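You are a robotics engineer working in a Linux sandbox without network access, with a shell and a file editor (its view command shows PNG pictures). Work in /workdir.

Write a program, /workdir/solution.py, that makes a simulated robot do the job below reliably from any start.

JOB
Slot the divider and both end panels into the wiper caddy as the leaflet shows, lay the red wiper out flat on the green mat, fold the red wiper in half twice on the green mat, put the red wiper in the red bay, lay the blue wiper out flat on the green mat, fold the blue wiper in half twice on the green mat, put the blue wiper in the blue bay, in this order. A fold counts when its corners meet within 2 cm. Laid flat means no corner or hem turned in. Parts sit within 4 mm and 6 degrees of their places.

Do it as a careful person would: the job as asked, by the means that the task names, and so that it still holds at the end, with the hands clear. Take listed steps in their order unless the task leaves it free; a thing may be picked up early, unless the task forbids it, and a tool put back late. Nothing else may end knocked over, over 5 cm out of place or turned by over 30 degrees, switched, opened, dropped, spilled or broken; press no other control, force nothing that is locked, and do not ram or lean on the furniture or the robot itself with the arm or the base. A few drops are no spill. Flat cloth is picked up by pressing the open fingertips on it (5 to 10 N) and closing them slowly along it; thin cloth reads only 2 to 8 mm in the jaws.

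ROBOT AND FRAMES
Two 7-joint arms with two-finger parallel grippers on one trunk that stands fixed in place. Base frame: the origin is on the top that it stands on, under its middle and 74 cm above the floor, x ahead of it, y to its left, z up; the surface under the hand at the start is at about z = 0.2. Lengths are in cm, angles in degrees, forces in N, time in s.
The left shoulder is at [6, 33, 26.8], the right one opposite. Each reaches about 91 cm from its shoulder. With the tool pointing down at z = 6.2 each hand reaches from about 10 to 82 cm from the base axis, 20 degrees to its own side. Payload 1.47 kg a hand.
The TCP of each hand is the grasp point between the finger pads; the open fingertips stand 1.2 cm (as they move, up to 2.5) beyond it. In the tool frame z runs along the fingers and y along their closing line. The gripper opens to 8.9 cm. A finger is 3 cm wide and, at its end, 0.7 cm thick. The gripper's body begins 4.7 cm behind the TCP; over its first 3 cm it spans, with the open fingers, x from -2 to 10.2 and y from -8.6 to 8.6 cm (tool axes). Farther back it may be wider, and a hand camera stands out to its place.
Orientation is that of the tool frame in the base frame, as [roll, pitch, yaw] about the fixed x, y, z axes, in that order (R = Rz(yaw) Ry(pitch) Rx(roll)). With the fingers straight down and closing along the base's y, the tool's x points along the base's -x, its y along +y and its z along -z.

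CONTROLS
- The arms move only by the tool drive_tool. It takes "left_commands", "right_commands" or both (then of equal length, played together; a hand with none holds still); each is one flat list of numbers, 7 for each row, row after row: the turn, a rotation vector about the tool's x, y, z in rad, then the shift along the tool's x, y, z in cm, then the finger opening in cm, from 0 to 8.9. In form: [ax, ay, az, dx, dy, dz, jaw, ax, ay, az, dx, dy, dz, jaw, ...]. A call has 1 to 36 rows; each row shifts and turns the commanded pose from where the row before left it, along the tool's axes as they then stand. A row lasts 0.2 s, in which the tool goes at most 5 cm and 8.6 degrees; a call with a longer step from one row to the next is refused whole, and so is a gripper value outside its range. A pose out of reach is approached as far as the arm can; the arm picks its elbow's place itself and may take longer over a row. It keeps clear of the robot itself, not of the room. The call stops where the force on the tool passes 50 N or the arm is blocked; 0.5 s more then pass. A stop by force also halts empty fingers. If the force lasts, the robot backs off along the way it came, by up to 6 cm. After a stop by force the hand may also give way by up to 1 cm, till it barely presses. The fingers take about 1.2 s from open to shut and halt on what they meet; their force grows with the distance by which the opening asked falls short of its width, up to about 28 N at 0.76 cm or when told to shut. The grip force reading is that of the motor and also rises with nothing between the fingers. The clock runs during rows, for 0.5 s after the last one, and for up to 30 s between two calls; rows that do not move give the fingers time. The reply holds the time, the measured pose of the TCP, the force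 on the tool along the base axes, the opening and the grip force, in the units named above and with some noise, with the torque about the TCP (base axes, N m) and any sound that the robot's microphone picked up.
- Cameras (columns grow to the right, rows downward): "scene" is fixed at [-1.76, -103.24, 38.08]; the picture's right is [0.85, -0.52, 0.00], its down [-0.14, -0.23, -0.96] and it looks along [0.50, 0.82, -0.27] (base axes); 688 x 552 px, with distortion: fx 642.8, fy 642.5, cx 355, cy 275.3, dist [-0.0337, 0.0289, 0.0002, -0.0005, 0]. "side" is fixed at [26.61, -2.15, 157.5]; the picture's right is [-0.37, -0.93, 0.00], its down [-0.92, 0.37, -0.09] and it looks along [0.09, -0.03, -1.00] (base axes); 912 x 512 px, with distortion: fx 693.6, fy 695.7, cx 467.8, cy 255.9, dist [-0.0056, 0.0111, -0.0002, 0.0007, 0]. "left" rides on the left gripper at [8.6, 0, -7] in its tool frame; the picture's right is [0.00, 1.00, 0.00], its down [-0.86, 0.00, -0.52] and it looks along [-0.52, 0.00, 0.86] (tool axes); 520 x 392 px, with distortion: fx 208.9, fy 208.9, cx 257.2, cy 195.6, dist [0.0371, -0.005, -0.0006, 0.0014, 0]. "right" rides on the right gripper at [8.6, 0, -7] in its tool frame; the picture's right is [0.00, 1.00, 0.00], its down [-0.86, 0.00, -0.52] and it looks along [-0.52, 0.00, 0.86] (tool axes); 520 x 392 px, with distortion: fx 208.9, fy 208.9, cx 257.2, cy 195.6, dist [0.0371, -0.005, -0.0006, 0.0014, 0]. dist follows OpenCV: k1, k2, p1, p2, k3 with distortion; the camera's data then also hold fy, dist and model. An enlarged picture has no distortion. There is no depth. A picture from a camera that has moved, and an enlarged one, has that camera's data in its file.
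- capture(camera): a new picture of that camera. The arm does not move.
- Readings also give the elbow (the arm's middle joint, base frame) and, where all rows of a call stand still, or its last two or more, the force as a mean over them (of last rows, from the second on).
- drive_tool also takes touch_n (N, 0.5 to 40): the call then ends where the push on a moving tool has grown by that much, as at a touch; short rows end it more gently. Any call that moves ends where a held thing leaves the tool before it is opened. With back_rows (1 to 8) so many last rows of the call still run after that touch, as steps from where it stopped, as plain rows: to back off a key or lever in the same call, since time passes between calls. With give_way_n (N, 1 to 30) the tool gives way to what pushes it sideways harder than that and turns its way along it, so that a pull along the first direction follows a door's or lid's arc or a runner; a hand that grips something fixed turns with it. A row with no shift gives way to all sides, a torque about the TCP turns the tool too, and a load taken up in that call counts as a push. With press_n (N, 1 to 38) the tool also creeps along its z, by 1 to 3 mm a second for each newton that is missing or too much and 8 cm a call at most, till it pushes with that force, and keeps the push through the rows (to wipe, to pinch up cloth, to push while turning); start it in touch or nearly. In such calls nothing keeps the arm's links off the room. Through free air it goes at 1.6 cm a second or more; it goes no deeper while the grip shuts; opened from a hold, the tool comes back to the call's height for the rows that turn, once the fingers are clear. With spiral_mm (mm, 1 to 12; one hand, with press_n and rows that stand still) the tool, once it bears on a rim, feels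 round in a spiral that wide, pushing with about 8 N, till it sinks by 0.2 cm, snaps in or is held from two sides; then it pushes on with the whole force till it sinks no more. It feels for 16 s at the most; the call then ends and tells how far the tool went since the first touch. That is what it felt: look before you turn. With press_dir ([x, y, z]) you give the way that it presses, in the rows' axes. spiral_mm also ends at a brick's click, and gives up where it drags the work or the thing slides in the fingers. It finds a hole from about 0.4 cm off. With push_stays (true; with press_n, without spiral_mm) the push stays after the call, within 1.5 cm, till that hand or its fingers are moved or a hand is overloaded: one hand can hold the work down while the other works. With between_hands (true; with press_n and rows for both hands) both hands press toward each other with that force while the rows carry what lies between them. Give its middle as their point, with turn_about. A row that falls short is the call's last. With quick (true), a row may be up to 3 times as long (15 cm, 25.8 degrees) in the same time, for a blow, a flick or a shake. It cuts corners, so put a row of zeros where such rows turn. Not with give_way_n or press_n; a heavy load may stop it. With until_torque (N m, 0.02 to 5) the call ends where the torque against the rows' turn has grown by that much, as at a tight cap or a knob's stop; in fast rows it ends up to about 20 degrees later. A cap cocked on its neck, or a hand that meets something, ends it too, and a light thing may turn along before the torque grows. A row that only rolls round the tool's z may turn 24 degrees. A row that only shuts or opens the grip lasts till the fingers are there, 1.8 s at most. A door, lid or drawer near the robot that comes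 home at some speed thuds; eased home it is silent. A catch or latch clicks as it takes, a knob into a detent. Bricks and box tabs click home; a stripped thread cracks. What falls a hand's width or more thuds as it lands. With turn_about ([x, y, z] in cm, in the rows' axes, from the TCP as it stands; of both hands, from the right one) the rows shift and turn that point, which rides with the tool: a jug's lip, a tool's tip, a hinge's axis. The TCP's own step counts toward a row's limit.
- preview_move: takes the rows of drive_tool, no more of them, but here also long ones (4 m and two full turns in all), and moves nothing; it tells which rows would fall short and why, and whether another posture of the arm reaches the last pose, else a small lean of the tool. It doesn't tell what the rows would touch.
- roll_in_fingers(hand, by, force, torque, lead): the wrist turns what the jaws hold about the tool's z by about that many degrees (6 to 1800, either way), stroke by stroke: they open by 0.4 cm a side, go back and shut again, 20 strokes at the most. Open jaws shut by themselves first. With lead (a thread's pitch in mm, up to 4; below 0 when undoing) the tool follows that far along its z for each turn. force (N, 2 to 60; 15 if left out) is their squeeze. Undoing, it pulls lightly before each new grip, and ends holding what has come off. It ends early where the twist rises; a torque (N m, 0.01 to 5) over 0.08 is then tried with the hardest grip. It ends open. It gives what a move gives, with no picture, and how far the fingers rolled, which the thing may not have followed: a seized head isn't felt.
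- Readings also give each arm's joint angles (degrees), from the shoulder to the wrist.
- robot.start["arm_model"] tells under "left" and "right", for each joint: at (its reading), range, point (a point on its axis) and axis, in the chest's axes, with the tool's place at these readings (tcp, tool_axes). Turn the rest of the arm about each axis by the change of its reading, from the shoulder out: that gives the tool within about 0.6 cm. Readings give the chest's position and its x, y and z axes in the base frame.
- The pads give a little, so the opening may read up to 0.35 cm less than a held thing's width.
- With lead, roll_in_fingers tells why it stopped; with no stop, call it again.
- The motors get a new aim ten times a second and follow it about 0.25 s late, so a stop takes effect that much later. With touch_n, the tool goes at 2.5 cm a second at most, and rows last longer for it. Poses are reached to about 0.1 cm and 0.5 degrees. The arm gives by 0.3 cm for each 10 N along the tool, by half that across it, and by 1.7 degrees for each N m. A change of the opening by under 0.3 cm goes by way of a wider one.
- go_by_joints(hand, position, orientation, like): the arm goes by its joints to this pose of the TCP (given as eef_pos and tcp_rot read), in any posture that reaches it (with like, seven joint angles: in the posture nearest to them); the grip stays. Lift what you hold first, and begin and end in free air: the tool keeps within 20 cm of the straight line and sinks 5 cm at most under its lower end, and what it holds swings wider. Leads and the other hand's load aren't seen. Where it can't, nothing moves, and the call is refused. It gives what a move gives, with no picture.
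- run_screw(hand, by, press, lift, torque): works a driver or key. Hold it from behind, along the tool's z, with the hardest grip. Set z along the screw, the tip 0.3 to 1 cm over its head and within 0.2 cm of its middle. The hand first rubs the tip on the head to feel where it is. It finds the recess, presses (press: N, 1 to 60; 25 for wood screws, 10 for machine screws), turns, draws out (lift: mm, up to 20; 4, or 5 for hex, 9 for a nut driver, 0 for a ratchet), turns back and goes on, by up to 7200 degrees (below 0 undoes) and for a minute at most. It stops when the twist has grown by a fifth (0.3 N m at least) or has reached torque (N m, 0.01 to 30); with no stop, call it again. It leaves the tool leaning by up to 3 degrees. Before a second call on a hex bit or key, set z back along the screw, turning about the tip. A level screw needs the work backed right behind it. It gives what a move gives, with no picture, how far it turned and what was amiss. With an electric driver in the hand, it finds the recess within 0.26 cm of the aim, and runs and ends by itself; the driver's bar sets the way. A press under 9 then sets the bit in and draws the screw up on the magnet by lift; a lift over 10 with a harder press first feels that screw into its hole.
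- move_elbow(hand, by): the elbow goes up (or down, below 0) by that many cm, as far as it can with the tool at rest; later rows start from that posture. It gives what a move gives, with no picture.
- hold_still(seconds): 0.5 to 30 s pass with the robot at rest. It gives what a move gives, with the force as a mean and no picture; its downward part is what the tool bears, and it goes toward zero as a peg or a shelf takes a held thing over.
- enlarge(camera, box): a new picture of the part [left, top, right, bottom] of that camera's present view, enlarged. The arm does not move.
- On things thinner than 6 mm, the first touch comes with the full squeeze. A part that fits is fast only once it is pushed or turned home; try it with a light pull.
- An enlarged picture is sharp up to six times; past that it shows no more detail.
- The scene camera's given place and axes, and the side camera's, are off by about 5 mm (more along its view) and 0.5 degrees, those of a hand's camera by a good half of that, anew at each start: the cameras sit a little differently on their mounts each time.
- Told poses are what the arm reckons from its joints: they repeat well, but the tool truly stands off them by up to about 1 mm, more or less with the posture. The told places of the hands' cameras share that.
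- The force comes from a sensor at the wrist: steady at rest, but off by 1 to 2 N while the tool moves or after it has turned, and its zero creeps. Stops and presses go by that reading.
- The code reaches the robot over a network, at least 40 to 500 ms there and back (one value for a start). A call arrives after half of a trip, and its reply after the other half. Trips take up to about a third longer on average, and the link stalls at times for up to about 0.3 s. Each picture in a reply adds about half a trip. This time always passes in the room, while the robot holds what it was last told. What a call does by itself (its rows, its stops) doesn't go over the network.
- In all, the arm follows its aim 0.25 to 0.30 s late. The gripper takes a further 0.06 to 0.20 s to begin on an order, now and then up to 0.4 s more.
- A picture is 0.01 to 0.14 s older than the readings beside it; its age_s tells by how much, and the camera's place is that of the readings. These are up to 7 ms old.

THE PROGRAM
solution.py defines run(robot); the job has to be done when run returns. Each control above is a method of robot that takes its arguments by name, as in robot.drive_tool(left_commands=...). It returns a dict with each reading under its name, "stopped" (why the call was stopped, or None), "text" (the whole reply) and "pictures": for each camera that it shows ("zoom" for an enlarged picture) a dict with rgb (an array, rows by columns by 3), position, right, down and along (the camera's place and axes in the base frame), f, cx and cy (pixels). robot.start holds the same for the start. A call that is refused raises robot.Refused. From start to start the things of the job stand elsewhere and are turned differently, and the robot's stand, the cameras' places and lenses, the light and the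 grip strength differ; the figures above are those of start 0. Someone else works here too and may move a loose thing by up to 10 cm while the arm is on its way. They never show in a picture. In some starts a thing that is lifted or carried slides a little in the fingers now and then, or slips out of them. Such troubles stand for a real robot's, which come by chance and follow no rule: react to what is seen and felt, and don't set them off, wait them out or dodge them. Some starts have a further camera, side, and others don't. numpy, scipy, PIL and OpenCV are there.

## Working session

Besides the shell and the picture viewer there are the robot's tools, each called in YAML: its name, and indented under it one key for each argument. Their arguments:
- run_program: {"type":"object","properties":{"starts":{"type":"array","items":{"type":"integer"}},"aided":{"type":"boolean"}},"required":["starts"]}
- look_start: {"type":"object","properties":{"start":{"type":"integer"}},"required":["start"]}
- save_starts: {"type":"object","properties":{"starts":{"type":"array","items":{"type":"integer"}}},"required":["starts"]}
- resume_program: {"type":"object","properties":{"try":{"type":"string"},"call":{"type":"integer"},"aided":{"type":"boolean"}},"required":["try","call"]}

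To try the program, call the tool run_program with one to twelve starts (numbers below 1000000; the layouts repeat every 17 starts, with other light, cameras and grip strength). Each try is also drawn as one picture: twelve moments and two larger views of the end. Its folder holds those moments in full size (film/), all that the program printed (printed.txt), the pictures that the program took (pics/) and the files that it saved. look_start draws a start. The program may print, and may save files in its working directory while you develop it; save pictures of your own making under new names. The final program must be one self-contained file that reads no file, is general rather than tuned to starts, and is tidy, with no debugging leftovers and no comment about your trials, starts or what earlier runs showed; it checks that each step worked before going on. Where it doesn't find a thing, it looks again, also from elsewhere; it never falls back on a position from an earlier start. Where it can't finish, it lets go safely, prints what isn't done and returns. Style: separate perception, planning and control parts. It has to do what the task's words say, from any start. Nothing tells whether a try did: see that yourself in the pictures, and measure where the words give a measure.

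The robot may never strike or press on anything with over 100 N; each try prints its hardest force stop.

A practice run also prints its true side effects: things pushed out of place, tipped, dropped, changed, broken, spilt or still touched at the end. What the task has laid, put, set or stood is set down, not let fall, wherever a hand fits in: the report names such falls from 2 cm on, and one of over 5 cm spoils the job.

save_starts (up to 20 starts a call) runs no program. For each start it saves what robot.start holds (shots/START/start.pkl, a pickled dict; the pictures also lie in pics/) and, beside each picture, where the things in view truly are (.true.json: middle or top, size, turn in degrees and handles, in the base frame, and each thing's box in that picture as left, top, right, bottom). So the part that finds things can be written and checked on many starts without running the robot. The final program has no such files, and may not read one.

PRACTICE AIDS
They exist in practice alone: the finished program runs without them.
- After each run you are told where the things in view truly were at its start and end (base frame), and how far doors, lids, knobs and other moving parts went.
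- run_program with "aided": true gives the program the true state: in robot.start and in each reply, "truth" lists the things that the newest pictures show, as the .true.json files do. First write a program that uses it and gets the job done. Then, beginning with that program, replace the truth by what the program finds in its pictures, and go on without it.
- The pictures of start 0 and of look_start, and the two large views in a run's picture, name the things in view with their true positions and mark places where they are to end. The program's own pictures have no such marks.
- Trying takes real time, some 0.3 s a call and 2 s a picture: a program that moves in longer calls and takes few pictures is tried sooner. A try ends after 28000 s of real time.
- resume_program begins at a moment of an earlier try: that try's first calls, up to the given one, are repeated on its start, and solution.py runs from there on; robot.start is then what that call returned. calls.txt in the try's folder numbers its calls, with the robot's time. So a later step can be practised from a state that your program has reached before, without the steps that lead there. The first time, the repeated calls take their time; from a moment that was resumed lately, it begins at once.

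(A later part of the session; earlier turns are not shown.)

```bash
cd /workdir; ls; wc -l src/*.py exp/f3.py; cat tools/mk.sh
```

```text
exp
old
pics
runs
shots
solution.py
src
start0
tools
v
   136 src/a_head.py
   191 src/b_view.py
   190 src/c_things.py
   165 src/d_cloth.py
   384 src/e_plan.py
   245 src/f_rig.py
   396 src/g_job.py
   164 src/x_base.py
   112 src/z_dev.py
    70 exp/f3.py
  2053 total
cd /workdir; cat src/[a-h]_*.py src/z_dev.py exp/$1.py > solution.py; cat src/[a-h]_*.py > /tmp/m.py; python -c "
import ast,sys; ast.parse(open('solution.py').read()); sys.path.insert(0,'/tmp'); import m; print('ok')"; date
```

```bash
cd /workdir; cat src/a_head.py src/b_view.py
```

```text
"""Assemble the wiper caddy, then flatten, fold and stow the red and the blue wiper.

Parts: geometry, perception (pictures to places), planning (places to poses),
control (poses to motion) and the job that ties them together. Units: cm, degrees, N.
"""
import contextlib
import itertools
from dataclasses import dataclass, field, replace

import cv2
import numpy as np
from scipy import ndimage, optimize
from scipy.spatial.transform import Rotation

# ---------------------------------------------------------------- robot and work pieces

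HANDS = ("left", "right")
OTHER = {"left": "right", "right": "left"}
SIDE = {"left": 1, "right": -1}
SHOULDER = {"left": np.array([6.0, 33.0]), "right": np.array([6.0, -33.0])}
OPEN = 8.9
CAMERA_AT = np.array([8.6, 0.0, -7.0])
CAMERA_SLANT = 31.0

MAT_TOP = 0.2
CADDY_HALF = np.array([19.5, 9.3])
CADDY_FLOOR, CADDY_RIM = 0.6, 5.7
SLOT_PITCH = 17.8
BAY_AT = {"red": -8.9, "blue": 8.9}
LABEL_HALF = np.array([5.5, 6.5])
PANEL_HALF, FOOT_HALF = 8.9, np.array([7.5, 1.4])
PANEL_HEIGHT = {"divider": 5.0, "end panel": 8.5}
LEAFLET_SLOPE, LEAFLET_TOP, LEAFLET_SPAN = 0.58, 27.5, (-45.0, 2.5)
WIPER = 27.5


class Trouble(Exception):
    """A step did not work out; the caller may look again and retry."""


# ---------------------------------------------------------------- geometry

DOWN = Rotation.from_euler("xyz", [180, 0, 180], degrees=True)


def norm(v):
    return np.linalg.norm(v, axis=-1)


def unit(v):
    return v / np.maximum(norm(v), 1e-9)[..., None]


def across(v):
    """The vector a quarter turn to the left of v."""
    return np.stack([-v[..., 1], v[..., 0]], -1)


def heading(v):
    return np.degrees(np.arctan2(v[..., 1], v[..., 0]))


def along(angle):
    a = np.radians(angle)
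    return np.stack([np.cos(a), np.sin(a)], -1)


def wrap(angle, period=360.0):
    return (angle + period / 2) % period - period / 2


def lift(xy, z):
    xy = np.asarray(xy, float)
    return np.concatenate([xy, np.broadcast_to(np.asarray(z, float), xy.shape[:-1])[..., None]], -1)


def fit_line(points):
    """A point on and the direction of the line through the points, outliers set aside."""
    dx, dy, x, y = cv2.fitLine(np.float32(points), cv2.DIST_HUBER, 0.05, 1e-3, 1e-3).ravel()
    return np.array([x, y], float), np.array([dx, dy], float)


def crossing(a, b):
    (p, d), (q, e) = a, b
    return p + d * ((q - p) @ across(e)) / (d @ across(e))


@dataclass
class Frame:
    """A place and a turn on the table."""
    origin: np.ndarray
    angle: float

    @property
    def axes(self):
        return np.array([along(self.angle), along(self.angle + 90)])

    def out(self, local):
        return self.origin + np.asarray(local, float) @ self.axes

    def into(self, points):
        return (np.asarray(points, float) - self.origin) @ self.axes.T


def pose(xy, z, yaw, jaw, tilt=(0.0, 0.0)):
    """[x, y, z, yaw, tilt x, tilt y, jaw]. At yaw 0 the camera is on the hand's -x side and
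    the jaws close along y; yaw is not wrapped, so that it tells how the wrist is wound."""
    return np.array([xy[0], xy[1], z, yaw, tilt[0], tilt[1], jaw], float)


def leaning(direction, angle):
    """The tilt that takes the wrist toward a direction."""
    return across(np.asarray(direction, float)) * angle


def attitude(p):
    return (Rotation.from_rotvec([p[4], p[5], 0], degrees=True)
            * Rotation.from_euler("z", p[3], degrees=True) * DOWN)


def pose_from(position, rotation, like):
    """The pose of a measured tool, with the winding and the jaw of a known pose."""
    finger = rotation.apply([0, 0, 1.0])
    axis = np.cross([0, 0, -1.0], finger)
    tilt = unit(axis) * np.degrees(np.arctan2(norm(axis), -finger[2]))
    x = (Rotation.from_rotvec(tilt, degrees=True).inv() * rotation * DOWN.inv()).apply([1.0, 0, 0])
    return pose(position, position[2], like[3] + wrap(heading(x) - like[3]), like[6], tilt)


def moved(p, xy=(0.0, 0.0), dz=0.0, z=None, jaw=None):
    q = p.copy()
    q[:2] += xy
    q[2] = q[2] + dz if z is None else z
    if jaw is not None:
        q[6] = jaw
    return q


# ---------------------------------------------------------------- perception: pictures

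class View:
    """One picture with its camera, corrected by the camera's mounting error."""

    def __init__(self, picture, hand=None, error=None):
        self.picture, self.hand = picture, hand
        self.rgb = np.asarray(picture["rgb"], np.float32)
        self.focal = np.array([picture["f"], picture.get("fy", picture["f"])], float)
        self.centre = np.array([picture["cx"], picture["cy"]], float)
        self.lens = np.array(picture.get("dist", [0.0] * 5), float)
        self.correct(np.zeros(6) if error is None else error)

    def correct(self, error):
        told = np.array([self.picture[k] for k in ("right", "down", "along")], float)
        told = Rotation.from_matrix(told).as_matrix()
        self.axes = Rotation.from_rotvec(error[3:], degrees=True).as_matrix() @ told
        self.eye = np.array(self.picture["position"], float) + error[:3] @ told

    def project(self, points):
        c = (points - self.eye) @ self.axes.T
        depth = np.maximum(c[..., 2], 1e-3)
        x, y = np.clip(c[..., 0] / depth, -1.8, 1.8), np.clip(c[..., 1] / depth, -1.8, 1.8)
        k1, k2, p1, p2, k3 = self.lens
        r = x * x + y * y
        gain = 1 + r * (k1 + r * (k2 + r * k3))
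        bent = np.stack([x * gain + 2 * p1 * x * y + p2 * (r + 2 * x * x),
                         y * gain + p1 * (r + 2 * y * y) + 2 * p2 * x * y], -1)
        return bent * self.focal + self.centre

    def rays(self, pixels):
        """Pixels as directions in the camera's own axes, at depth 1."""
        matrix = np.array([[self.focal[0], 0, self.centre[0]], [0, self.focal[1], self.centre[1]], [0, 0, 1]])
        flat = cv2.undistortPoints(np.asarray(pixels, float).reshape(-1, 1, 2), matrix, self.lens)
        return lift(flat.reshape(-1, 2), 1.0)

    def hit(self, rays, z):
        d = rays @ self.axes
        return self.eye[:2] + d[:, :2] * ((z - self.eye[2]) / np.minimum(d[:, 2], -0.05))[:, None]

    def ground(self, pixels, z):
        return self.hit(self.rays(pixels), z)

    def sample(self, image, pixels):
        flat = np.float32(pixels).reshape(-1, 2)
        padded = np.concatenate([flat, np.zeros((-len(flat) % 512, 2), np.float32)]).reshape(-1, 512, 2)
        values = cv2.remap(image, padded, None, cv2.INTER_LINEAR, borderMode=cv2.BORDER_REPLICATE)
        values = values.reshape(-1, *image.shape[2:])[:len(flat)]
        return values.reshape(*pixels.shape[:-1], *image.shape[2:])

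    def shows(self, points, margin=2):
        """Which points are in the picture and not behind the open fingers."""
        uv = self.project(points)
        rows, columns = self.rgb.shape[:2]
        c = (points - self.eye) @ self.axes.T
        x, y = np.abs(c[..., 0]) / np.maximum(c[..., 2], 1e-3), c[..., 1] / np.maximum(c[..., 2], 1e-3)
        free = (y < 0.12) | ((y < 0.7) & (x < 0.36)) | ((y < 0.5) & (x > 0.6 + y))
        return ((uv.min(-1) >= margin) & (uv[..., 0] < columns - margin) & (uv[..., 1] < rows - margin)
                & (free | (self.hand is None)))

    def box_round(self, outline, margin=14):
        """The part of the picture that holds an outline, shaped like the whole."""
        pixels, size = self.project(lift(outline.points, 0.5)), np.array(self.rgb.shape[1::-1], float)
        half = size * min(0.5, ((np.ptp(pixels, axis=0) / 2 + margin) / size).max())
        middle = np.clip((pixels.min(0) + pixels.max(0)) / 2, half, size - half)
        return [int(v) for v in (*(middle - half), *(middle + half))]

    def tint(self, colour):
        """How much each pixel leans to a colour, whatever its brightness."""
        smooth = cv2.GaussianBlur(self.rgb, (0, 0), 0.8)
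        r, g, b = np.moveaxis(smooth, -1, 0)
        lead = {"red": r - np.maximum(g, b), "blue": b - np.maximum(r, g) / 2 - r / 2,
                "green": g - np.maximum(r, b) / 2 - r / 2}[colour]
        return lead / (r + g + b + 30)


def is_usable(picture):
    grey = np.asarray(picture["rgb"]).min(-1)
    return 10 < np.median(grey) < 215


def blobs(mask, least):
    found, _ = cv2.findContours(np.uint8(mask), cv2.RETR_EXTERNAL, cv2.CHAIN_APPROX_NONE)
    return [c[:, 0].astype(float) for c in found if cv2.contourArea(c) >= least]


def area_of(outline):
    return abs(cv2.contourArea(np.float32(outline)))


def step_offsets(profiles, offsets):
    """Where each profile falls most steeply, and by how much."""
    fall = ndimage.gaussian_filter1d(-np.gradient(profiles, axis=1), 1.0, axis=1)
    k = np.clip(fall.argmax(1), 1, len(offsets) - 2)
    rows = np.arange(len(k))
    a, b, c = fall[rows, k - 1], fall[rows, k], fall[rows, k + 1]
    shift = np.clip(0.5 * (a - c) / np.minimum(a - 2 * b + c, -1e-9), -1, 1)
    return offsets[k] + shift * (offsets[1] - offsets[0]), b


# ---------------------------------------------------------------- perception: caddy, mat, leaflet

TINT_LEAST = {"red": 0.11, "blue": 0.075, "green": 0.035}


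def label_sightings(view, colour):
    """Middle, area and turn of each patch of a colour that has the shape of a bay label."""
    found = []
    for blob in blobs(view.tint(colour) > TINT_LEAST[colour], 150):
        hull = cv2.convexHull(np.float32(view.ground(blob, CADDY_FLOOR)))[:, 0]
        middle, size, turn = cv2.minAreaRect(hull)
        if 7 < min(size) and max(size) < 15.5 and area_of(hull) > 0.8 * size[0] * size[1]:
            found.append((np.array(middle), size[0] * size[1], turn))
    return found


def find_caddy(view):
    """The caddy's frame (x from the red to the blue bay) from its two labels, or None."""
    pairs = [(abs(norm(blue - red) - SLOT_PITCH) - (a + b) / 100, red, blue)
             for (red, a, _), (blue, b, _) in itertools.product(*(label_sightings(view, c) for c in BAY_AT))
             if abs(norm(blue - red) - SLOT_PITCH) < 2.5]
    if not pairs:
        return None
    _, red, blue = min(pairs, key=lambda pair: pair[0])
    return Frame((red + blue) / 2, float(heading(blue - red)))


def follow_caddy(view, caddy, colour):
    """The caddy's frame from one label, given where it stood before."""
    expected = caddy.out([BAY_AT[colour], 0.0])
    middle, _, turn = min(label_sightings(view, colour), key=lambda seen: norm(seen[0] - expected),
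                          default=(None, 0, 0))
    if middle is None or norm(middle - expected) > 14:
        raise Trouble(f"the label of the {colour} bay is not in sight")
    if norm(middle - expected) > 1.0:
        angle = caddy.angle + wrap(turn - caddy.angle, 90)
        caddy = Frame(middle - BAY_AT[colour] * along(angle), angle)
    return caddy


def label_edges(view, caddy, reach, colours):
    """Rays to the labels' edges: (rays, axis of the caddy, where the edge lies on that axis)."""
    offsets = np.linspace(-reach, reach, 31)
    edges = []
    for colour in colours:
        tint, middle = view.tint(colour) * (view.rgb.sum(-1) + 30), np.array([BAY_AT[colour], 0.0])
        for axis, sign in itertools.product((0, 1), (-1, 1)):
            outward, lengthwise = np.eye(2)[axis] * sign, np.eye(2)[1 - axis]
            stations = np.linspace(-0.8, 0.8, 12)[:, None] * LABEL_HALF * lengthwise
            stations = stations + middle + outward * LABEL_HALF
            points = lift(caddy.out(stations[:, None] + offsets[:, None] * outward), CADDY_FLOOR)
            shift, strength = step_offsets(view.sample(tint, view.project(points)), offsets)
            found = lift(caddy.out(stations + shift[:, None] * outward), CADDY_FLOOR)
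            sight = view.eye + (found - view.eye) * (view.eye[2] - CADDY_RIM) / (view.eye[2] - CADDY_FLOOR)
            clear = np.abs(caddy.into(sight[:, :2])[:, 1]) < CADDY_HALF[1] - 0.8
            good = view.shows(points).all(1) & clear & (strength > 0.4 * strength.max()) & (strength > 1)
            if good.sum() >= 4:
                edges.append((view.rays(view.project(found[good])), axis, stations[0, axis]))
    return edges


def fit_caddy(views, caddy, colours=tuple(BAY_AT), hands=()):
    """Fit the caddy's frame, and the mounting errors of these hands' cameras, to the labels' edges."""
    x = np.concatenate([caddy.origin, [caddy.angle, 0.0], np.zeros(6 * len(hands))])

    def apply(x):
        for view in views:
            if view.hand in hands:
                k = 4 + 6 * hands.index(view.hand)
                view.correct(x[k:k + 6])
        return Frame(x[:2], x[2])

    def misfit(x, edges):
        frame, parts = apply(x), [x[4:] / 0.3, x[3:4] / 0.05, (x[:3] - before) / 3.0]
        for view, found in zip(views, edges):
            scatter = 0.002 * norm(view.eye - lift(caddy.origin, 0))
            for rays, axis, at in found:
                local = frame.into(view.hit(rays, CADDY_FLOOR))[:, axis]
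                outward = np.sign(at if axis else abs(at) - SLOT_PITCH / 2) * (1 if axis else np.sign(at))
                parts.append((local - at - outward * x[3]) / scatter)
        return np.concatenate(parts)

    for reach in (1.5, 0.7, 0.5):
        frame, before = apply(x), x[:3]
        edges = [label_edges(view, frame, reach, colours) for view in views]
        if sum(len(found) for found in edges) < (5 if hands else 3):
            raise Trouble("the caddy's labels are not in sight")
        x = optimize.least_squares(misfit, x, args=(edges,), loss="soft_l1").x
    return apply(x), {hand: x[4 + 6 * k:10 + 6 * k] for k, hand in enumerate(hands)}
```

```bash
cd /workdir; cat src/f_rig.py
```

```text
# ---------------------------------------------------------------- control: arms and cameras

ZOOM_BOX = [90, 0, 430, 256]
DESCENT = {}
LEVEL, PRESS, SHUT_ROWS = True, 7.0, 1


def rows_of(poses):
    rows = []
    for a, b in zip(poses, poses[1:]):
        back = attitude(a).inv()
        rows += [*(back * attitude(b)).as_rotvec(), *back.apply(b[:3] - a[:3]), np.clip(b[6], 0, OPEN)]
    return [float(value) for value in rows]


class Rig:
    """Moves the arms through poses, and takes pictures."""

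    def __init__(self, robot):
        self.robot, self.reply, self.at = robot, robot.start, {}
        self.errors = {hand: np.zeros(6) for hand in HANDS}
        self.eyes = [hand for hand in ("right", "left") if is_usable(robot.start["pictures"][hand])]
        for hand in HANDS:
            winding = SIDE[hand] * (180 + self.reply[hand + "_joint angles"][6])
            self.at[hand] = pose((0, 0), 0, azimuth(hand, self.reply[hand + "_eef_pos"]) + winding,
                                 min(OPEN, self.opening(hand)))
            self.at[hand] = self.measured(hand)

    def measured(self, hand):
        rotation = Rotation.from_euler("xyz", self.reply[hand + "_tcp_rot"], degrees=True)
        return pose_from(self.reply[hand + "_eef_pos"], rotation, self.at[hand])

    def opening(self, hand):
        return self.reply[hand + "_opening"]

    def wrench(self, hand):
        """The force (N) and the torque (N cm) on a tool."""
        return np.array([self.reply[hand + "_force"], 100 * np.asarray(self.reply[hand + "_moment"])])

    def holds(self, hand):
        return self.at[hand][6] == 0 and self.opening(hand) > 0.08

    def steps(self, paths, speed, turn, rows):
        """The paths, cut into steps that the hands take together."""
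        poses = {hand: [self.at[hand]] for hand in paths}
        for goals in zip(*(np.atleast_2d(path) for path in paths.values())):
            gaps = [goal - poses[hand][-1] for hand, goal in zip(paths, goals)]
            count = max(max(norm(gap[:3]) / speed, (abs(gap[3]) + norm(gap[4:6])) / turn) for gap in gaps)
            count = max(rows, int(np.ceil(count - 1e-6)))
            for hand, gap, goal in zip(paths, gaps, goals):
                poses[hand] += [goal - gap * k / count for k in reversed(range(count))]
        return poses

    def can(self, paths):
        """Whether the arms reach all of the paths without meeting each other."""
        poses = self.steps(paths, speed=40.0, turn=70.0, rows=1)
        try:
            reply = self.robot.preview_move(**{hand + "_commands": rows_of(poses[hand][:37]) for hand in paths})
        except self.robot.Refused:
            return False
        return "fall short" not in reply["text"]

    def move(self, paths, speed=4.5, turn=8.0, rows=1, **options):
        """Follow the paths; tells whether a wanted touch ended the move."""
        poses = self.steps(paths, speed, turn, rows)
        for first in range(0, len(next(iter(poses.values()))) - 1, 36):
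            part = {hand: poses[hand][first:first + 37] for hand in paths}
            try:
                self.reply = self.robot.drive_tool(**{hand + "_commands": rows_of(part[hand]) for hand in part}, **options)
            except self.robot.Refused as refusal:
                raise Trouble(f"a move was refused: {refusal}") from refusal
            stopped, missed = self.reply["stopped"], False
            for hand in part:
                self.at[hand] = part[hand][-1].copy()
                there = self.measured(hand)
                off = norm(there[:3] - self.at[hand][:3]) > 1.2 or norm(there[3:6] - self.at[hand][3:6]) > 6
                missed |= off and "press_n" not in options
                if stopped or off or "press_n" in options:
                    self.at[hand] = there
            if stopped and "touch_n" in options and "left the tool" not in stopped:
                return True
            if stopped or missed:
                raise Trouble(stopped or "a pose was out of reach")
        return False

    def shift(self, hands, xy=(0.0, 0.0), dz=0.0, z=None, jaw=None, **options):
        return self.move({hand: moved(self.at[hand], xy, dz, z, jaw) for hand in hands}, **options)

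    def routes(self, goals, height=TRAVEL_HEIGHT):
        return {hand: route(hand, self.at[hand], goal, height) for hand, goal in goals.items()}

    def travel(self, goals, height=TRAVEL_HEIGHT):
        paths = self.routes(goals, height)
        useful = [k for k in range(4) if k == 3 or any(
            norm(path[k][:6] - (path[k - 1] if k else self.at[hand])[:6]) > 0.05 for hand, path in paths.items())]
        self.move({hand: [path[k] for k in useful] for hand, path in paths.items()})

    def make_room(self, hand, places):
        """Take the other hand out of the way if it is near any of the places."""
        other = OTHER[hand]
        nearest = max(SIDE[other] * place[1] for place in [self.at[hand], *places])
        if SIDE[other] * self.at[other][1] - nearest < 30 and norm(self.at[other][:2] - resting(other)[:2]) > 3:
            rest = resting(other)
            rest[3] = np.clip(self.at[other][3], rest[3] - 90, rest[3] + 90)
            self.travel({other: rest})

    def view(self, hand, box=ZOOM_BOX):
        if box is None:
            return View(self.robot.capture(camera=hand)["pictures"][hand], hand, self.errors[hand])
        return View(self.robot.enlarge(camera=hand, box=list(box))["pictures"]["zoom"], hand, self.errors[hand])

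    def look(self, table, target, height, yaws=(0, 90, 180, 270), hands=HANDS, box=ZOOM_BOX):
        """A picture of a place from above, by the camera that gets there most easily."""
        options = []
        for hand, yaw in itertools.product([h for h in self.eyes if h in hands] or self.eyes, yaws):
            p = viewpoint(hand, np.asarray(target, float), height, yaw)
            if table.roomy(p) and twist(hand, p) < 165:
                cost = (norm(p[:3] - self.at[hand][:3]) / 20 + abs(p[3] - self.at[hand][3]) / 40
                        + abs(norm(p[4:6]) - LOOK_PITCH) / 2 + max(0, twist(hand, p) - 130) / 10)
                options.append((cost, hand, p))
        for _, hand, p in sorted(options, key=lambda option: option[0]):
            self.make_room(hand, [p])
            if self.can(self.routes({hand: p})):
                self.travel({hand: p})
                self.shift([hand])
                return self.view(hand, box)
        raise Trouble("no camera gets a view of the place")

    # ------------------------------------------------------------ control: panels in the fingers

    def take_panel(self, hand, grip):
        self.travel({hand: moved(grip, dz=7.0)})
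        if self.move({hand: grip}, speed=1.0, touch_n=8.0):
            raise Trouble("the fingers met something at a panel")
        self.shift([hand], jaw=0.0)
        self.shift([hand], rows=2)
        if not self.holds(hand):
            raise Trouble("the fingers missed a panel")

    def release_panel(self, hand):
        self.shift([hand], jaw=2.5, rows=5)
        self.shift([hand], dz=9.0)

    def carry_panel(self, hand, goal, height):
        self.move({hand: route(hand, self.at[hand], goal, height)}, speed=2.5, turn=6.0)

    def slot_panel(self, hand, way):
        """Take the held panel along its way into a slot; tells whether it got all the way down."""
        self.carry_panel(hand, way[0], way[-1][2] + 1.0 + CARRY_OVER)
        if self.move({hand: way[1]}, speed=0.3, touch_n=4.0):
            return False
        free, bottom = self.wrench(hand), way[-1]
        self.move({hand: way[2]}, rows=4, touch_n=8.0)
        self.move({hand: way[3:5]}, turn=1.0)
        for _ in range(5):
            self.move({hand: bottom}, speed=0.4, touch_n=7.0, **DESCENT)
            to_go = self.at[hand][2] - bottom[2] - 1.0
            if not 0.4 < to_go < 3.9:
                break
            ease = np.clip(0.02 * (self.wrench(hand) - free)[0, :2], -0.15, 0.15)
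            self.shift([hand], ease, dz=0.1)
            bottom = moved(self.at[hand], z=bottom[2])
        return to_go < 0.8

    def stand_panel(self, hand, place):
        """Stand the held panel on the table again."""
        self.carry_panel(hand, moved(place, dz=3.0, jaw=0.0), place[2] + CARRY_OVER)
        self.move({hand: moved(place, dz=-1.0, jaw=0.0)}, speed=0.4, touch_n=8.0)
        self.release_panel(hand)

    # ------------------------------------------------------------ control: cloth in the fingers

    def lopsided(self, hand, free):
        """Toward the finger that bears more of the push; of length 1 if it bears all."""
        force, torque = self.wrench(hand) - free
        centre = (across(torque[:2]) - TIP * force[:2]) / max(force[2], 3.0)
        closing = along(self.at[hand][3] + 90)
        return closing * (centre @ closing) / (self.at[hand][6] / 2 + 0.35)

    def touch_down(self, grips, force=7.0, level=False):
        """Set the fingertips on the cloth and press; if asked, roll the hand till both bear on it."""
        self.travel({hand: moved(p, dz=6.0) for hand, p in grips.items()})
        free = {hand: self.wrench(hand) for hand in grips}
        self.move({hand: [moved(p, dz=1.5), p] for hand, p in grips.items()}, speed=2.5, rows=2)
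        self.shift(grips, rows=3, press_n=force)
        for angle in (2.0, 2.0, 1.5, 1.5):
            loads = {hand: self.lopsided(hand, free[hand]) for hand in grips}
            if not level or max(map(norm, loads.values())) < 0.6:
                break
            self.move({hand: rolled(self.at[hand], leaning(-unit(load), angle * (norm(load) > 0.6)))
                       for hand, load in loads.items()}, rows=2, press_n=force)

    def pinch(self, grips, outward):
        """Pinch up the cloth; a hand that comes up empty tries again a little farther in."""
        for deeper, wider in ((0.0, 0.0), (0.5, -0.6), (1.6, 1.4)):
            self.touch_down({hand: moved(p, -deeper * outward[hand], jaw=p[6] + wider) for hand, p in grips.items()}, PRESS, LEVEL)
            self.shift(grips, dz=-0.01, jaw=0.0, rows=SHUT_ROWS, press_n=PRESS)
            grips = {hand: grips[hand] for hand in self.empty_handed(grips)}
            if not grips:
                return
            self.shift(grips, dz=2.0, jaw=3.0)
        raise Trouble("the pinch missed the cloth")

    def empty_handed(self, hands):
        """Lift a little; gives the hands that hold nothing."""
        self.shift(hands, rows=2)
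        with contextlib.suppress(Trouble):
            self.shift(hands, dz=1.2, rows=3)
        return [hand for hand in hands if not self.holds(hand)]

    def sweep_up(self, hand, grip, outward):
        """Pinch with the inner finger at rest, so that the outer one pushes all layers of an edge up against it."""
        self.touch_down({hand: grip})
        shut = moved(self.at[hand], -outward * grip[6] / 2, jaw=0.0)
        shut[4:6] += leaning(outward, 2.5)
        self.move({hand: shut}, rows=10, press_n=7.0)
        if self.empty_handed([hand]):
            raise Trouble("the pinch missed the cloth")

    def tauten(self, most, force=2.5):
        """Draw the hands apart till the cloth between them pulls; gives how far each one went."""
        gap = self.at["left"][:2] - self.at["right"][:2]
        self.move({hand: moved(self.at[hand], SIDE[hand] * most * unit(gap)) for hand in HANDS}, speed=0.3, touch_n=force)
        if not all(self.holds(hand) for hand in HANDS):
            raise Trouble("the wiper slipped from a hand")
        return (norm(self.at["left"][:2] - self.at["right"][:2]) - norm(gap)) / 2 - 0.1

    def release_cloth(self, hands):
        self.shift(hands, jaw=3.0, rows=4)
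        self.shift(hands, dz=6.0)

    def smooth_out(self, outward, width):
        """Open on the mat, the inner finger at rest, so that the outer one irons the pinch flat."""
        self.shift(outward, rows=3, press_n=4.0)
        self.move({hand: moved(self.at[hand], way * width / 2, jaw=width) for hand, way in outward.items()},
                  rows=10, press_n=4.0)
        self.shift(outward, dz=6.0)

    def stroke(self, starts, ends):
        """Slide the uppermost layer of cloth with the fingertips."""
        self.touch_down(starts, force=4.0)
        self.move({hand: self.at[hand] + ends[hand] - starts[hand] for hand in starts}, speed=0.5, press_n=4.0)
        self.shift(starts, dz=6.0)
```

```bash
cd /workdir; cat src/e_plan.py
```

```text
# ---------------------------------------------------------------- planning: reach and room

TRAVEL_HEIGHT = 15.0
TIP_ON_CLOTH = 2.9
LOOK_PITCH = 12.0


def azimuth(hand, xy):
    return float(heading(np.asarray(xy[:2]) - SHOULDER[hand]))


def wound(hand, xy, yaw):
    """The count of a yaw that lies in the middle turn of the wrist at a place."""
    middle = azimuth(hand, xy) + 180 * SIDE[hand]
    return middle + wrap(yaw - middle)


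def twist(hand, p):
    return abs(p[3] - azimuth(hand, p) - 180 * SIDE[hand])


def strain(hand, p):
    """By how much a pose is too far (above 0) or too near (below 0) for the arm."""
    finger = attitude(p).apply([0, 0, 1.0])
    wrist = p[:3] - 26.9 * finger - lift(SHOULDER[hand], 26.8)
    sideways = wrist - (wrist @ finger) * finger
    far = norm(wrist - 7.6 * unit(sideways)) - 62.5
    return max(far, 0.0) + min(norm(wrist[:2]) - 19.0, 0.0)


def eased(hand, p):
    """The pose, leaned toward or away from the shoulder as far as the arm needs."""
    q = p.copy()
    for _ in range(15):
        excess = strain(hand, q)
        if excess == 0:
            break
        q[4:6] += leaning(along(azimuth(hand, p)), -3 * np.sign(excess))
    return q


def hand_points(p):
    """Points on the outside of the hand."""
    tip, body = p[6] / 2 + 0.7, 6.3 + 0.26 * p[6]
    half = [(1.5, tip, 2.4), (-1.5, tip, 2.4), (1.8, tip + 2.6, -1.5), (-1.8, tip + 2.6, -1.5),
            (2, body, -4.7), (-2, body, -4.7), (10.2, 2.5, -4.7), (12, 2.5, -8),
            (4, 6.5, -12), (-4, 6.5, -12), (7, 7, -24), (-7, 7, -24)]
    return p[:3] + attitude(p).apply([(x, y * s, z) for x, y, z in half for s in (-1, 1)])


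def fouls(p, points, margin=0.4):
    """Whether any of the points lies in the hand."""
    x, y, z = attitude(p).inv().apply(points - p[:3]).T
    tip = p[6] / 2 + 0.7
    half = np.interp(-z, [-2.5, 1.5, 4.7], [tip, tip + 2.6, 6.3 + 0.26 * p[6]])
    body = (z < 2.5 + margin) & (np.abs(x) < 2 + margin) & (np.abs(y) < half + margin)
    return bool((body | ((z < margin - 4.7) & (x > 0) & (x < 12) & (np.abs(y) < 2.5 + margin))).any())


@dataclass
class Table:
    """What is known of the work place."""
    caddy: Frame = None
    mat: Mat = None
    sighted: dict = field(default_factory=dict)
    trail: np.ndarray = None

    def in_leaflet(self, points, margin=0.6):
        local = self.mat.frame.into(points[..., :2])
        behind = local[..., 0] - self.mat.depth(local[..., 1]) - LEAFLET_SLOPE * points[..., 2]
        return ((behind > -margin) & (points[..., 2] < LEAFLET_TOP + margin)
                & (local[..., 1] > LEAFLET_SPAN[0]) & (local[..., 1] < LEAFLET_SPAN[1]))

    def in_caddy(self, points, margin=0.6):
        local = np.abs(self.caddy.into(points[..., :2]))
        height = np.where(local[..., 0] > SLOT_PITCH - 2, CADDY_FLOOR + PANEL_HEIGHT["end panel"], CADDY_RIM)
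        return (local < CADDY_HALF + margin).all(-1) & (points[..., 2] < height + margin)

    def roomy(self, p, caddy=True):
        """Whether the hand at this pose is clear of the leaflet and the caddy."""
        points = hand_points(p)
        return not ((self.mat and self.in_leaflet(points).any())
                    or (caddy and self.caddy and self.in_caddy(points).any()))

    def beside_caddy(self, xy):
        """Whether loose things of the job may lie at a place."""
        local = self.caddy.into(xy)
        return ((local[..., 1] > CADDY_HALF[1] + 1) & (local[..., 0] > -42) & (local[..., 0] < 32)
                & ~self.in_leaflet(lift(xy, 0.0), margin=0.0))

    def free_span(self):
        """The free stretch of the mat along its y."""
        wall = self.mat.frame.into(self.caddy.out([[-CADDY_HALF[0], CADDY_HALF[1]], CADDY_HALF]))
        return wall[:, 1].max(), 0.0

    def spot(self, width=WIPER):
        """Where a wiper is to lie open, as nearly between the arms as can be, and half the mat's depth there."""
        low, high = self.free_span()
        y = max(min(self.mat.frame.into([30.0, 0.0])[1], high - width / 2 - 1.5), low + 22.5)
        depth = min(self.mat.depth(y - WIPER / 2), self.mat.depth(y + WIPER / 2))
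        return Frame(self.mat.frame.out([depth / 2, y]), self.mat.frame.angle), depth / 2

    def on_mat(self, outline, slack=0.6):
        local = self.mat.frame.into(outline.points)
        return local[:, 0].min() > -slack and local[:, 1].max() < slack


def viewpoint(hand, target, height, yaw):
    """A pose from which the hand's camera looks down on a place, from aside if the arm needs that."""
    back = -along(azimuth(hand, target))
    upright = attitude(pose(target, 0, yaw, OPEN, leaning(along(yaw), LOOK_PITCH)))
    for aside in (0, 4, -4, 8, -8, 12, -12, 16, 20, 25, 30, 35):
        rotation = Rotation.from_rotvec(lift(leaning(back, np.degrees(np.arctan2(aside, height))), 0), degrees=True) * upright
        position = lift(target + aside * back, height) - rotation.apply(CAMERA_AT)
        p = pose_from(position, rotation, pose(target, 0, wound(hand, position, yaw), OPEN))
        if strain(hand, p) == 0:
            break
    return p


def resting(hand):
    xy = SHOULDER[hand] + [26.0, 21.0 * SIDE[hand]]
    return pose(xy, 32.0, azimuth(hand, xy) + 170 * SIDE[hand], OPEN)


def route(hand, start, goal, height=TRAVEL_HEIGHT):
    """Up, round the arm's own base and down: always four poses."""
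    up, over = moved(start, z=max(start[2], height)), moved(goal, z=max(goal[2], height))
    middle = (up + over) / 2
    radius = min(norm(up[:2] - SHOULDER[hand]), norm(over[:2] - SHOULDER[hand]), 30.0)
    if norm(middle[:2] - SHOULDER[hand]) < radius:
        middle[:2] = SHOULDER[hand] + radius * unit(middle[:2] - SHOULDER[hand])
    return [up, middle, over, goal]


# ---------------------------------------------------------------- planning: panels

SLOTS = (("divider", 0.0), ("end panel", SLOT_PITCH), ("end panel", -SLOT_PITCH))
GRIP_DEPTH = {"divider": 0.5, "end panel": 2.0}
PANEL_JAW, CARRY_OVER = 3.0, 9.8
PANEL_HOLDS = ((0, 0.0), (12, 0.0), (-12, 0.0), (24, 1.2), (-20, -0.8), (34, 2.2), (12, 4.5), (24, 5.0), (36, 5.5),
               (-12, -4.5), (48, 6.5))


def panel_grip(hand, panel, flip, pitch, offset):
    yaw = wound(hand, panel.frame.origin, panel.frame.angle + flip)
    depth = GRIP_DEPTH[panel.kind] * (1.0 if pitch < 30 else 0.6)
    return pose(panel.frame.origin + offset * along(yaw), panel.top - depth, yaw, PANEL_JAW, leaning(along(yaw), pitch))


def seated(table, kind, slot):
    return Panel(kind, Frame(table.caddy.out([slot, 0.0]), table.caddy.angle + 90), CADDY_FLOOR)


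def way_into_slot(place, goal, end):
    """Dip one lower corner of the panel into the slot, draw it up to the wall, level the panel and lower it."""
    u = end * along(goal.frame.angle)
    corner, rim, way = lift(goal.frame.origin + PANEL_HALF * u, goal.floor), CADDY_RIM - CADDY_FLOOR, []
    for angle, slide, height in ((6, -0.35, rim + 1.0), (6, -0.35, rim - 0.6), (6, 0.18, rim - 0.6),
                                 (0, 0.2, rim - 0.6), (0, 0.0, rim - 0.9), (0, 0.0, -1.0)):
        turn = Rotation.from_rotvec(lift(leaning(u, angle), 0), degrees=True)
        position = corner + turn.apply(place[:3] - corner) + lift(slide * u, height)
        way.append(pose_from(position, turn * attitude(place), moved(place, jaw=0.0)))
    return way


def set_aside(table, panel, others):
    """The panel as it would stand at the freest place of the mat."""
    mat, (low, high) = table.mat.frame, table.free_span()
    places = [Panel(panel.kind, Frame(mat.out([x, y]), mat.angle + turn))
              for x in (11.0, 17.0) for y in np.arange(low + 12, high - 8, 4.0) for turn in (0, 90)]
    return max(places, key=lambda place: min(15.0, *map(place.distance, others)) - norm(place.frame.origin - panel.frame.origin) / 20)


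def transfers(table, panel, goal, others):
    """Ways to take a panel to a goal, as (hand, flip at the pick, flip at the goal, pitch, offset), easiest first."""
    ways = []
    for hand, take, put, (pitch, offset) in itertools.product(HANDS, (0, 180), (0, 180), PANEL_HOLDS):
        ends = panel_grip(hand, panel, take, pitch, offset), panel_grip(hand, goal, put, pitch, offset)
        if (all(table.roomy(p, caddy=False) and twist(hand, p) < 160 and abs(strain(hand, p)) < 4 for p in ends)
                and not any(fouls(ends[0], other.ridge()) for other in others)):
            cost = (abs(pitch) / 6 + abs(offset) / 2 + abs(ends[0][3] - ends[1][3]) / 90 + 3 * (hand == "left")
                    + sum(abs(strain(hand, p)) + max(0, twist(hand, p) - 110) / 15 for p in ends))
            ways.append((cost, (hand, take, put, pitch, offset)))
    return [way for _, way in sorted(ways, key=lambda way: way[0])]


# ---------------------------------------------------------------- planning: wipers

TIP = 2.5
PINCH_INSET = 1.8
HEM_PINCH, TIP_PINCH, END_PINCH = (4.2, 3.0), (4.4, 3.3), (4.0, 2.8)
BACK_STEP = 1.5
STRIP, STRIP_LEAN, SKEW = 1.2, 18.0, 0.0
SPINE_PINCH = (5.2, 4.0)
BAY_WAY = ((-13.0, 23.0), (-12.0, 16.0), (-4.0, 12.0), (2.0, 9.0), (4.6, 6.5), (4.0, 4.9))


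def fingertips_at(hand, xy, z, yaw, jaw, tilt=(0.0, 0.0)):
    """A pose, leaned as far as the arm needs, with the fingertips where an upright hand would have them."""
    p = eased(hand, pose(xy, z, yaw, jaw, tilt))
    p[:3] -= TIP * (attitude(p).apply([0, 0, 1.0]) + [0, 0, 1])
    p[2] += np.sin(np.radians(norm(p[4:6])))
    return p


def rolled(p, tilt):
    """The pose, tilted about its fingertips."""
    q = p.copy()
    q[4:6] += tilt
    q[:3] += TIP * (attitude(p).apply([0, 0, 1.0]) - attitude(q).apply([0, 0, 1.0]))
    return q


@dataclass
class Pinch:
    """Where the jaws shut on a wiper, which way its edge lies from there, and how far off that is."""
    place: np.ndarray
    outward: np.ndarray
    width: float
    depth: float
    splay: float = 0.0

    @property
    def held(self):
        """How much cloth lies between the inner finger and the edge."""
        return self.depth + self.width / 2


def hem_pinch(point, u, inward, size, inset=PINCH_INSET, splay=0.0):
    return Pinch(point + inset * u + size[1] * inward, -inward, *size, splay)


def tip_pinch(tip):
    return Pinch(tip.point + TIP_PINCH[1] * tip.inward, -tip.inward, *TIP_PINCH)


def pair_pinches(first, second, is_hem):
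    """Pinches at two tips: across the hem between them at a square corner, else across the tip."""
    u = unit(second.point - first.point)
    return [hem_pinch(tip.point, arm, side * across(arm), HEM_PINCH) if is_hem and tip.angle > 68 and arm @ u * side > 0.87
            else tip_pinch(tip) for tip, arm, side in ((first, first.forward, 1), (second, second.backward, -1))]


@dataclass
class Hold:
    """Both hands on one edge of a wiper. Its frame has y along that edge."""
    frame: Frame
    pinches: dict
    yaws: dict
    spread: float = 0.0

    def offset(self, hand):
        y = self.frame.into(self.pinches[hand].place)[1]
        return y + np.sign(y) * self.spread

    def pose(self, hand, frame, x, z, lean=0.0, jaw=0.0):
        y = self.offset(hand)
        tilt = leaning(along(frame.angle + 90), np.sign(y) * self.pinches[hand].splay) + leaning(along(frame.angle), lean)
        return fingertips_at(hand, frame.out([x, y]), z, self.yaws[hand] + frame.angle - self.frame.angle, jaw, tilt)

    def paths(self, frame, way):
        """The hands' paths that take the held edge through (x, z) or (x, z, lean) in a frame."""
        return {hand: [self.pose(hand, frame, *stage) for stage in way] for hand in HANDS}

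    def grips(self):
        return {hand: self.pose(hand, self.frame, 0.0, TIP_ON_CLOTH, jaw=pinch.width) for hand, pinch in self.pinches.items()}

    def lifting(self, frame, x, lean=0.0):
        """From the pinch to hanging free over a place."""
        between = Frame((self.frame.origin + frame.origin) / 2, (self.frame.angle + frame.angle) / 2)
        stages = (self.frame, 0.0, 7.0), (between, 0.0, 18.0), (frame, 0.0, 30.0), (frame, x, 30.0, lean)
        return {hand: [self.pose(hand, *stage) for stage in stages] for hand in HANDS}

    def outward(self, frame):
        return {hand: along(heading(pinch.outward) + frame.angle - self.frame.angle) for hand, pinch in self.pinches.items()}

    def gap(self):
        return abs(self.offset("left") - self.offset("right"))


def holds(frame, pinches):
    """The holds with these pinches, those with the cameras outboard first."""
    options = []
    for hand, pinch in pinches.items():
        outboard = frame.angle - 90 * np.sign(frame.into(pinch.place)[1])
        yaws = [wound(hand, frame.origin, heading(pinch.outward) + flip) for flip in (90, -90)]
        options.append(sorted(yaws, key=lambda yaw: max(100, abs(wrap(yaw - outboard))) + twist(hand, pose(frame.origin, 0, yaw, 0)) / 9))
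    return [Hold(frame, pinches, dict(zip(pinches, yaws))) for yaws in itertools.product(*options)]


def abreast(pinches, angle):
    """The holds that come side by side when turned to an angle, each with the way that their edge then faces."""
    found = []
    for direction, (right, left) in ((1, pinches), (-1, pinches[::-1])):
        turn = float(wrap(heading(left.place - right.place) - 90 - angle))
        if abs(turn) < 105 and norm(left.place - right.place) > 9:
            frame = Frame((left.place + right.place) / 2, angle + turn)
            found += [(hold, direction) for hold in holds(frame, {"left": left, "right": right})]
    return sorted(found, key=lambda option: abs(option[0].frame.angle - angle) - 15 * option[1])


def laying_ways(room, direction, is_hem):
    """Ways (x, z, lean) to lower a hanging wiper and draw it along the mat, longest drag first."""
    length = WIPER - HEM_PINCH[1]
    if direction > 0:
        end = room - 2.5 - BACK_STEP if is_hem else 8.0
        styles = [(room - 4 - length - drag, end, lean, -16.0 * is_hem) for drag, lean in ((4, 8), (4, 22), (1, 22), (-2, 30))]
    else:
        land = 1.2 - room
        styles = [(land, land + length + drag, 0.0, 0.0) for drag in (4.5, 2.5, 0.5, -2.5)]
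    return [[(direction * x, z, lean) for x, z, lean in
             ((land, 30.0, first), (land, 26.5, first), (land + 4, 24.0, first), (end + BACK_STEP - 2.5, 9.0, last),
              (end + BACK_STEP, 6.0, last), (end, 3.4, last))] for land, end, first, last in styles]


def kite_way(table, hand, grip, outward, direction):
    """One hand's path that hangs a wiper from a corner and lays it out along the mat."""
    spot, _ = table.spot()
    low, _ = table.free_span()
    wall = low - table.mat.frame.into(spot.origin)[1]
    tail, head = (wall + 3.0, wall + 39.0) if direction > 0 else (wall + 46.5, wall + 9.5)
    turn = wrap(spot.angle + 90 * direction - heading(outward))
    yaw = wound(hand, spot.origin, grip[3] + turn)
    raised = grip[:2] + [min(0.0, 0.6 * (spot.origin[0] - grip[0])), 0.0]
    way = [(grip[:2], 8.0, grip[3]), (raised, 30.0, grip[3]), ([spot.origin[0], raised[1]], 44.0, (grip[3] + yaw) / 2),
           (spot.out([0, tail - direction]), 44.0, yaw), (spot.out([0, tail]), 37.0, yaw),
           (spot.out([0, tail + 8 * direction]), 31.0, yaw), (spot.out([0, head - 2 * direction]), 8.0, yaw),
           (spot.out([0, head]), 6.0, yaw), (spot.out([0, head - 2 * direction]), 3.4, yaw)]
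    return [eased(hand, pose(xy, z, a, 0.0)) for xy, z, a in way]


FOLD_OUT = ((0.0, 26.5), (4.0, 24.5), (14.5, 21.2), (24.7, 12.3), (16.7, 12.0))
FOLD_BACK = ((5.0, 11.0), (2.0, 8.0), (-0.8, 5.2), (0.0, 3.4))


def edge_frame(first, second):
    """The frame of the edge between two corners that follow each other, with x into the cloth."""
    return Frame((first.point + second.point) / 2, float(heading(second.point - first.point)) + 90)


def hem_holds(first, second):
    frame, u = edge_frame(first, second), unit(second.point - first.point)
    frame.angle = wrap(frame.angle)
    return holds(frame, {"left": hem_pinch(first.point, u, across(u), HEM_PINCH),
                         "right": hem_pinch(second.point, -u, across(u), HEM_PINCH)})[:3]


def end_holds(first, second):
    """Holds on a short end of a wiper folded once. The near hand leans outward, so that its fingers
    bear on the strip of the lower layer that shows there and pinch up both layers."""
    frame = edge_frame(first, second)
    frame.angle = wrap(frame.angle)
    near, far = sorted((first.point, second.point), key=lambda point: point[0])
    u, inward = unit(far - near), along(frame.angle)
    found = []
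    for splay, order in itertools.product((5.0, 12.0), (HANDS, HANDS[::-1])):
        pinches = (hem_pinch(near, u, inward, END_PINCH, STRIP_INSET, STRIP_LEAN),
                   hem_pinch(far, -u, inward, END_PINCH, splay=splay))
        found += holds(frame, dict(zip(order, pinches)))[:1]
    return found


STRIP_INSET = 1.7


def stowing_ways(table, colour, spine, outward):
    """One hand's grip on the middle of a folded wiper's spine and its way into the bay, easiest first."""
    width, depth = SPINE_PINCH
    place, options = spine - (depth - width / 2) * outward, []
    for hand, flip, side in itertools.product(HANDS, (90, -90), (90, -90)):
        yaw = wound(hand, place, heading(outward) + flip)
        bay = Frame(table.caddy.out([BAY_AT[colour], 0.0]), table.caddy.angle + side)
        turned = wound(hand, bay.origin, bay.angle + flip)
        grip = fingertips_at(hand, place, TIP_ON_CLOTH, yaw, width, leaning(outward, 2.5))
        shut = spine - depth * outward
        way = [fingertips_at(hand, shut + s * outward, z, yaw, 0.0) for s, z in ((0.5, 6.0), (1.0, 23.0))]
        way += [fingertips_at(hand, bay.out([s, 0.0]), z, turned, 0.0) for s, z in BAY_WAY]
        if table.roomy(grip) and all(twist(hand, p) < 165 and table.roomy(p, caddy=False) for p in [grip, *way]):
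            cost = abs(turned - yaw) + 10 * norm(way[-1][4:6]) + 10 * norm(grip[4:6]) + twist(hand, way[-1]) / 4
            options.append((cost + norm(bay.origin - SHOULDER[hand]), hand, grip, way, along(bay.angle)))
    return [option[1:] for option in sorted(options, key=lambda option: option[0])]
```

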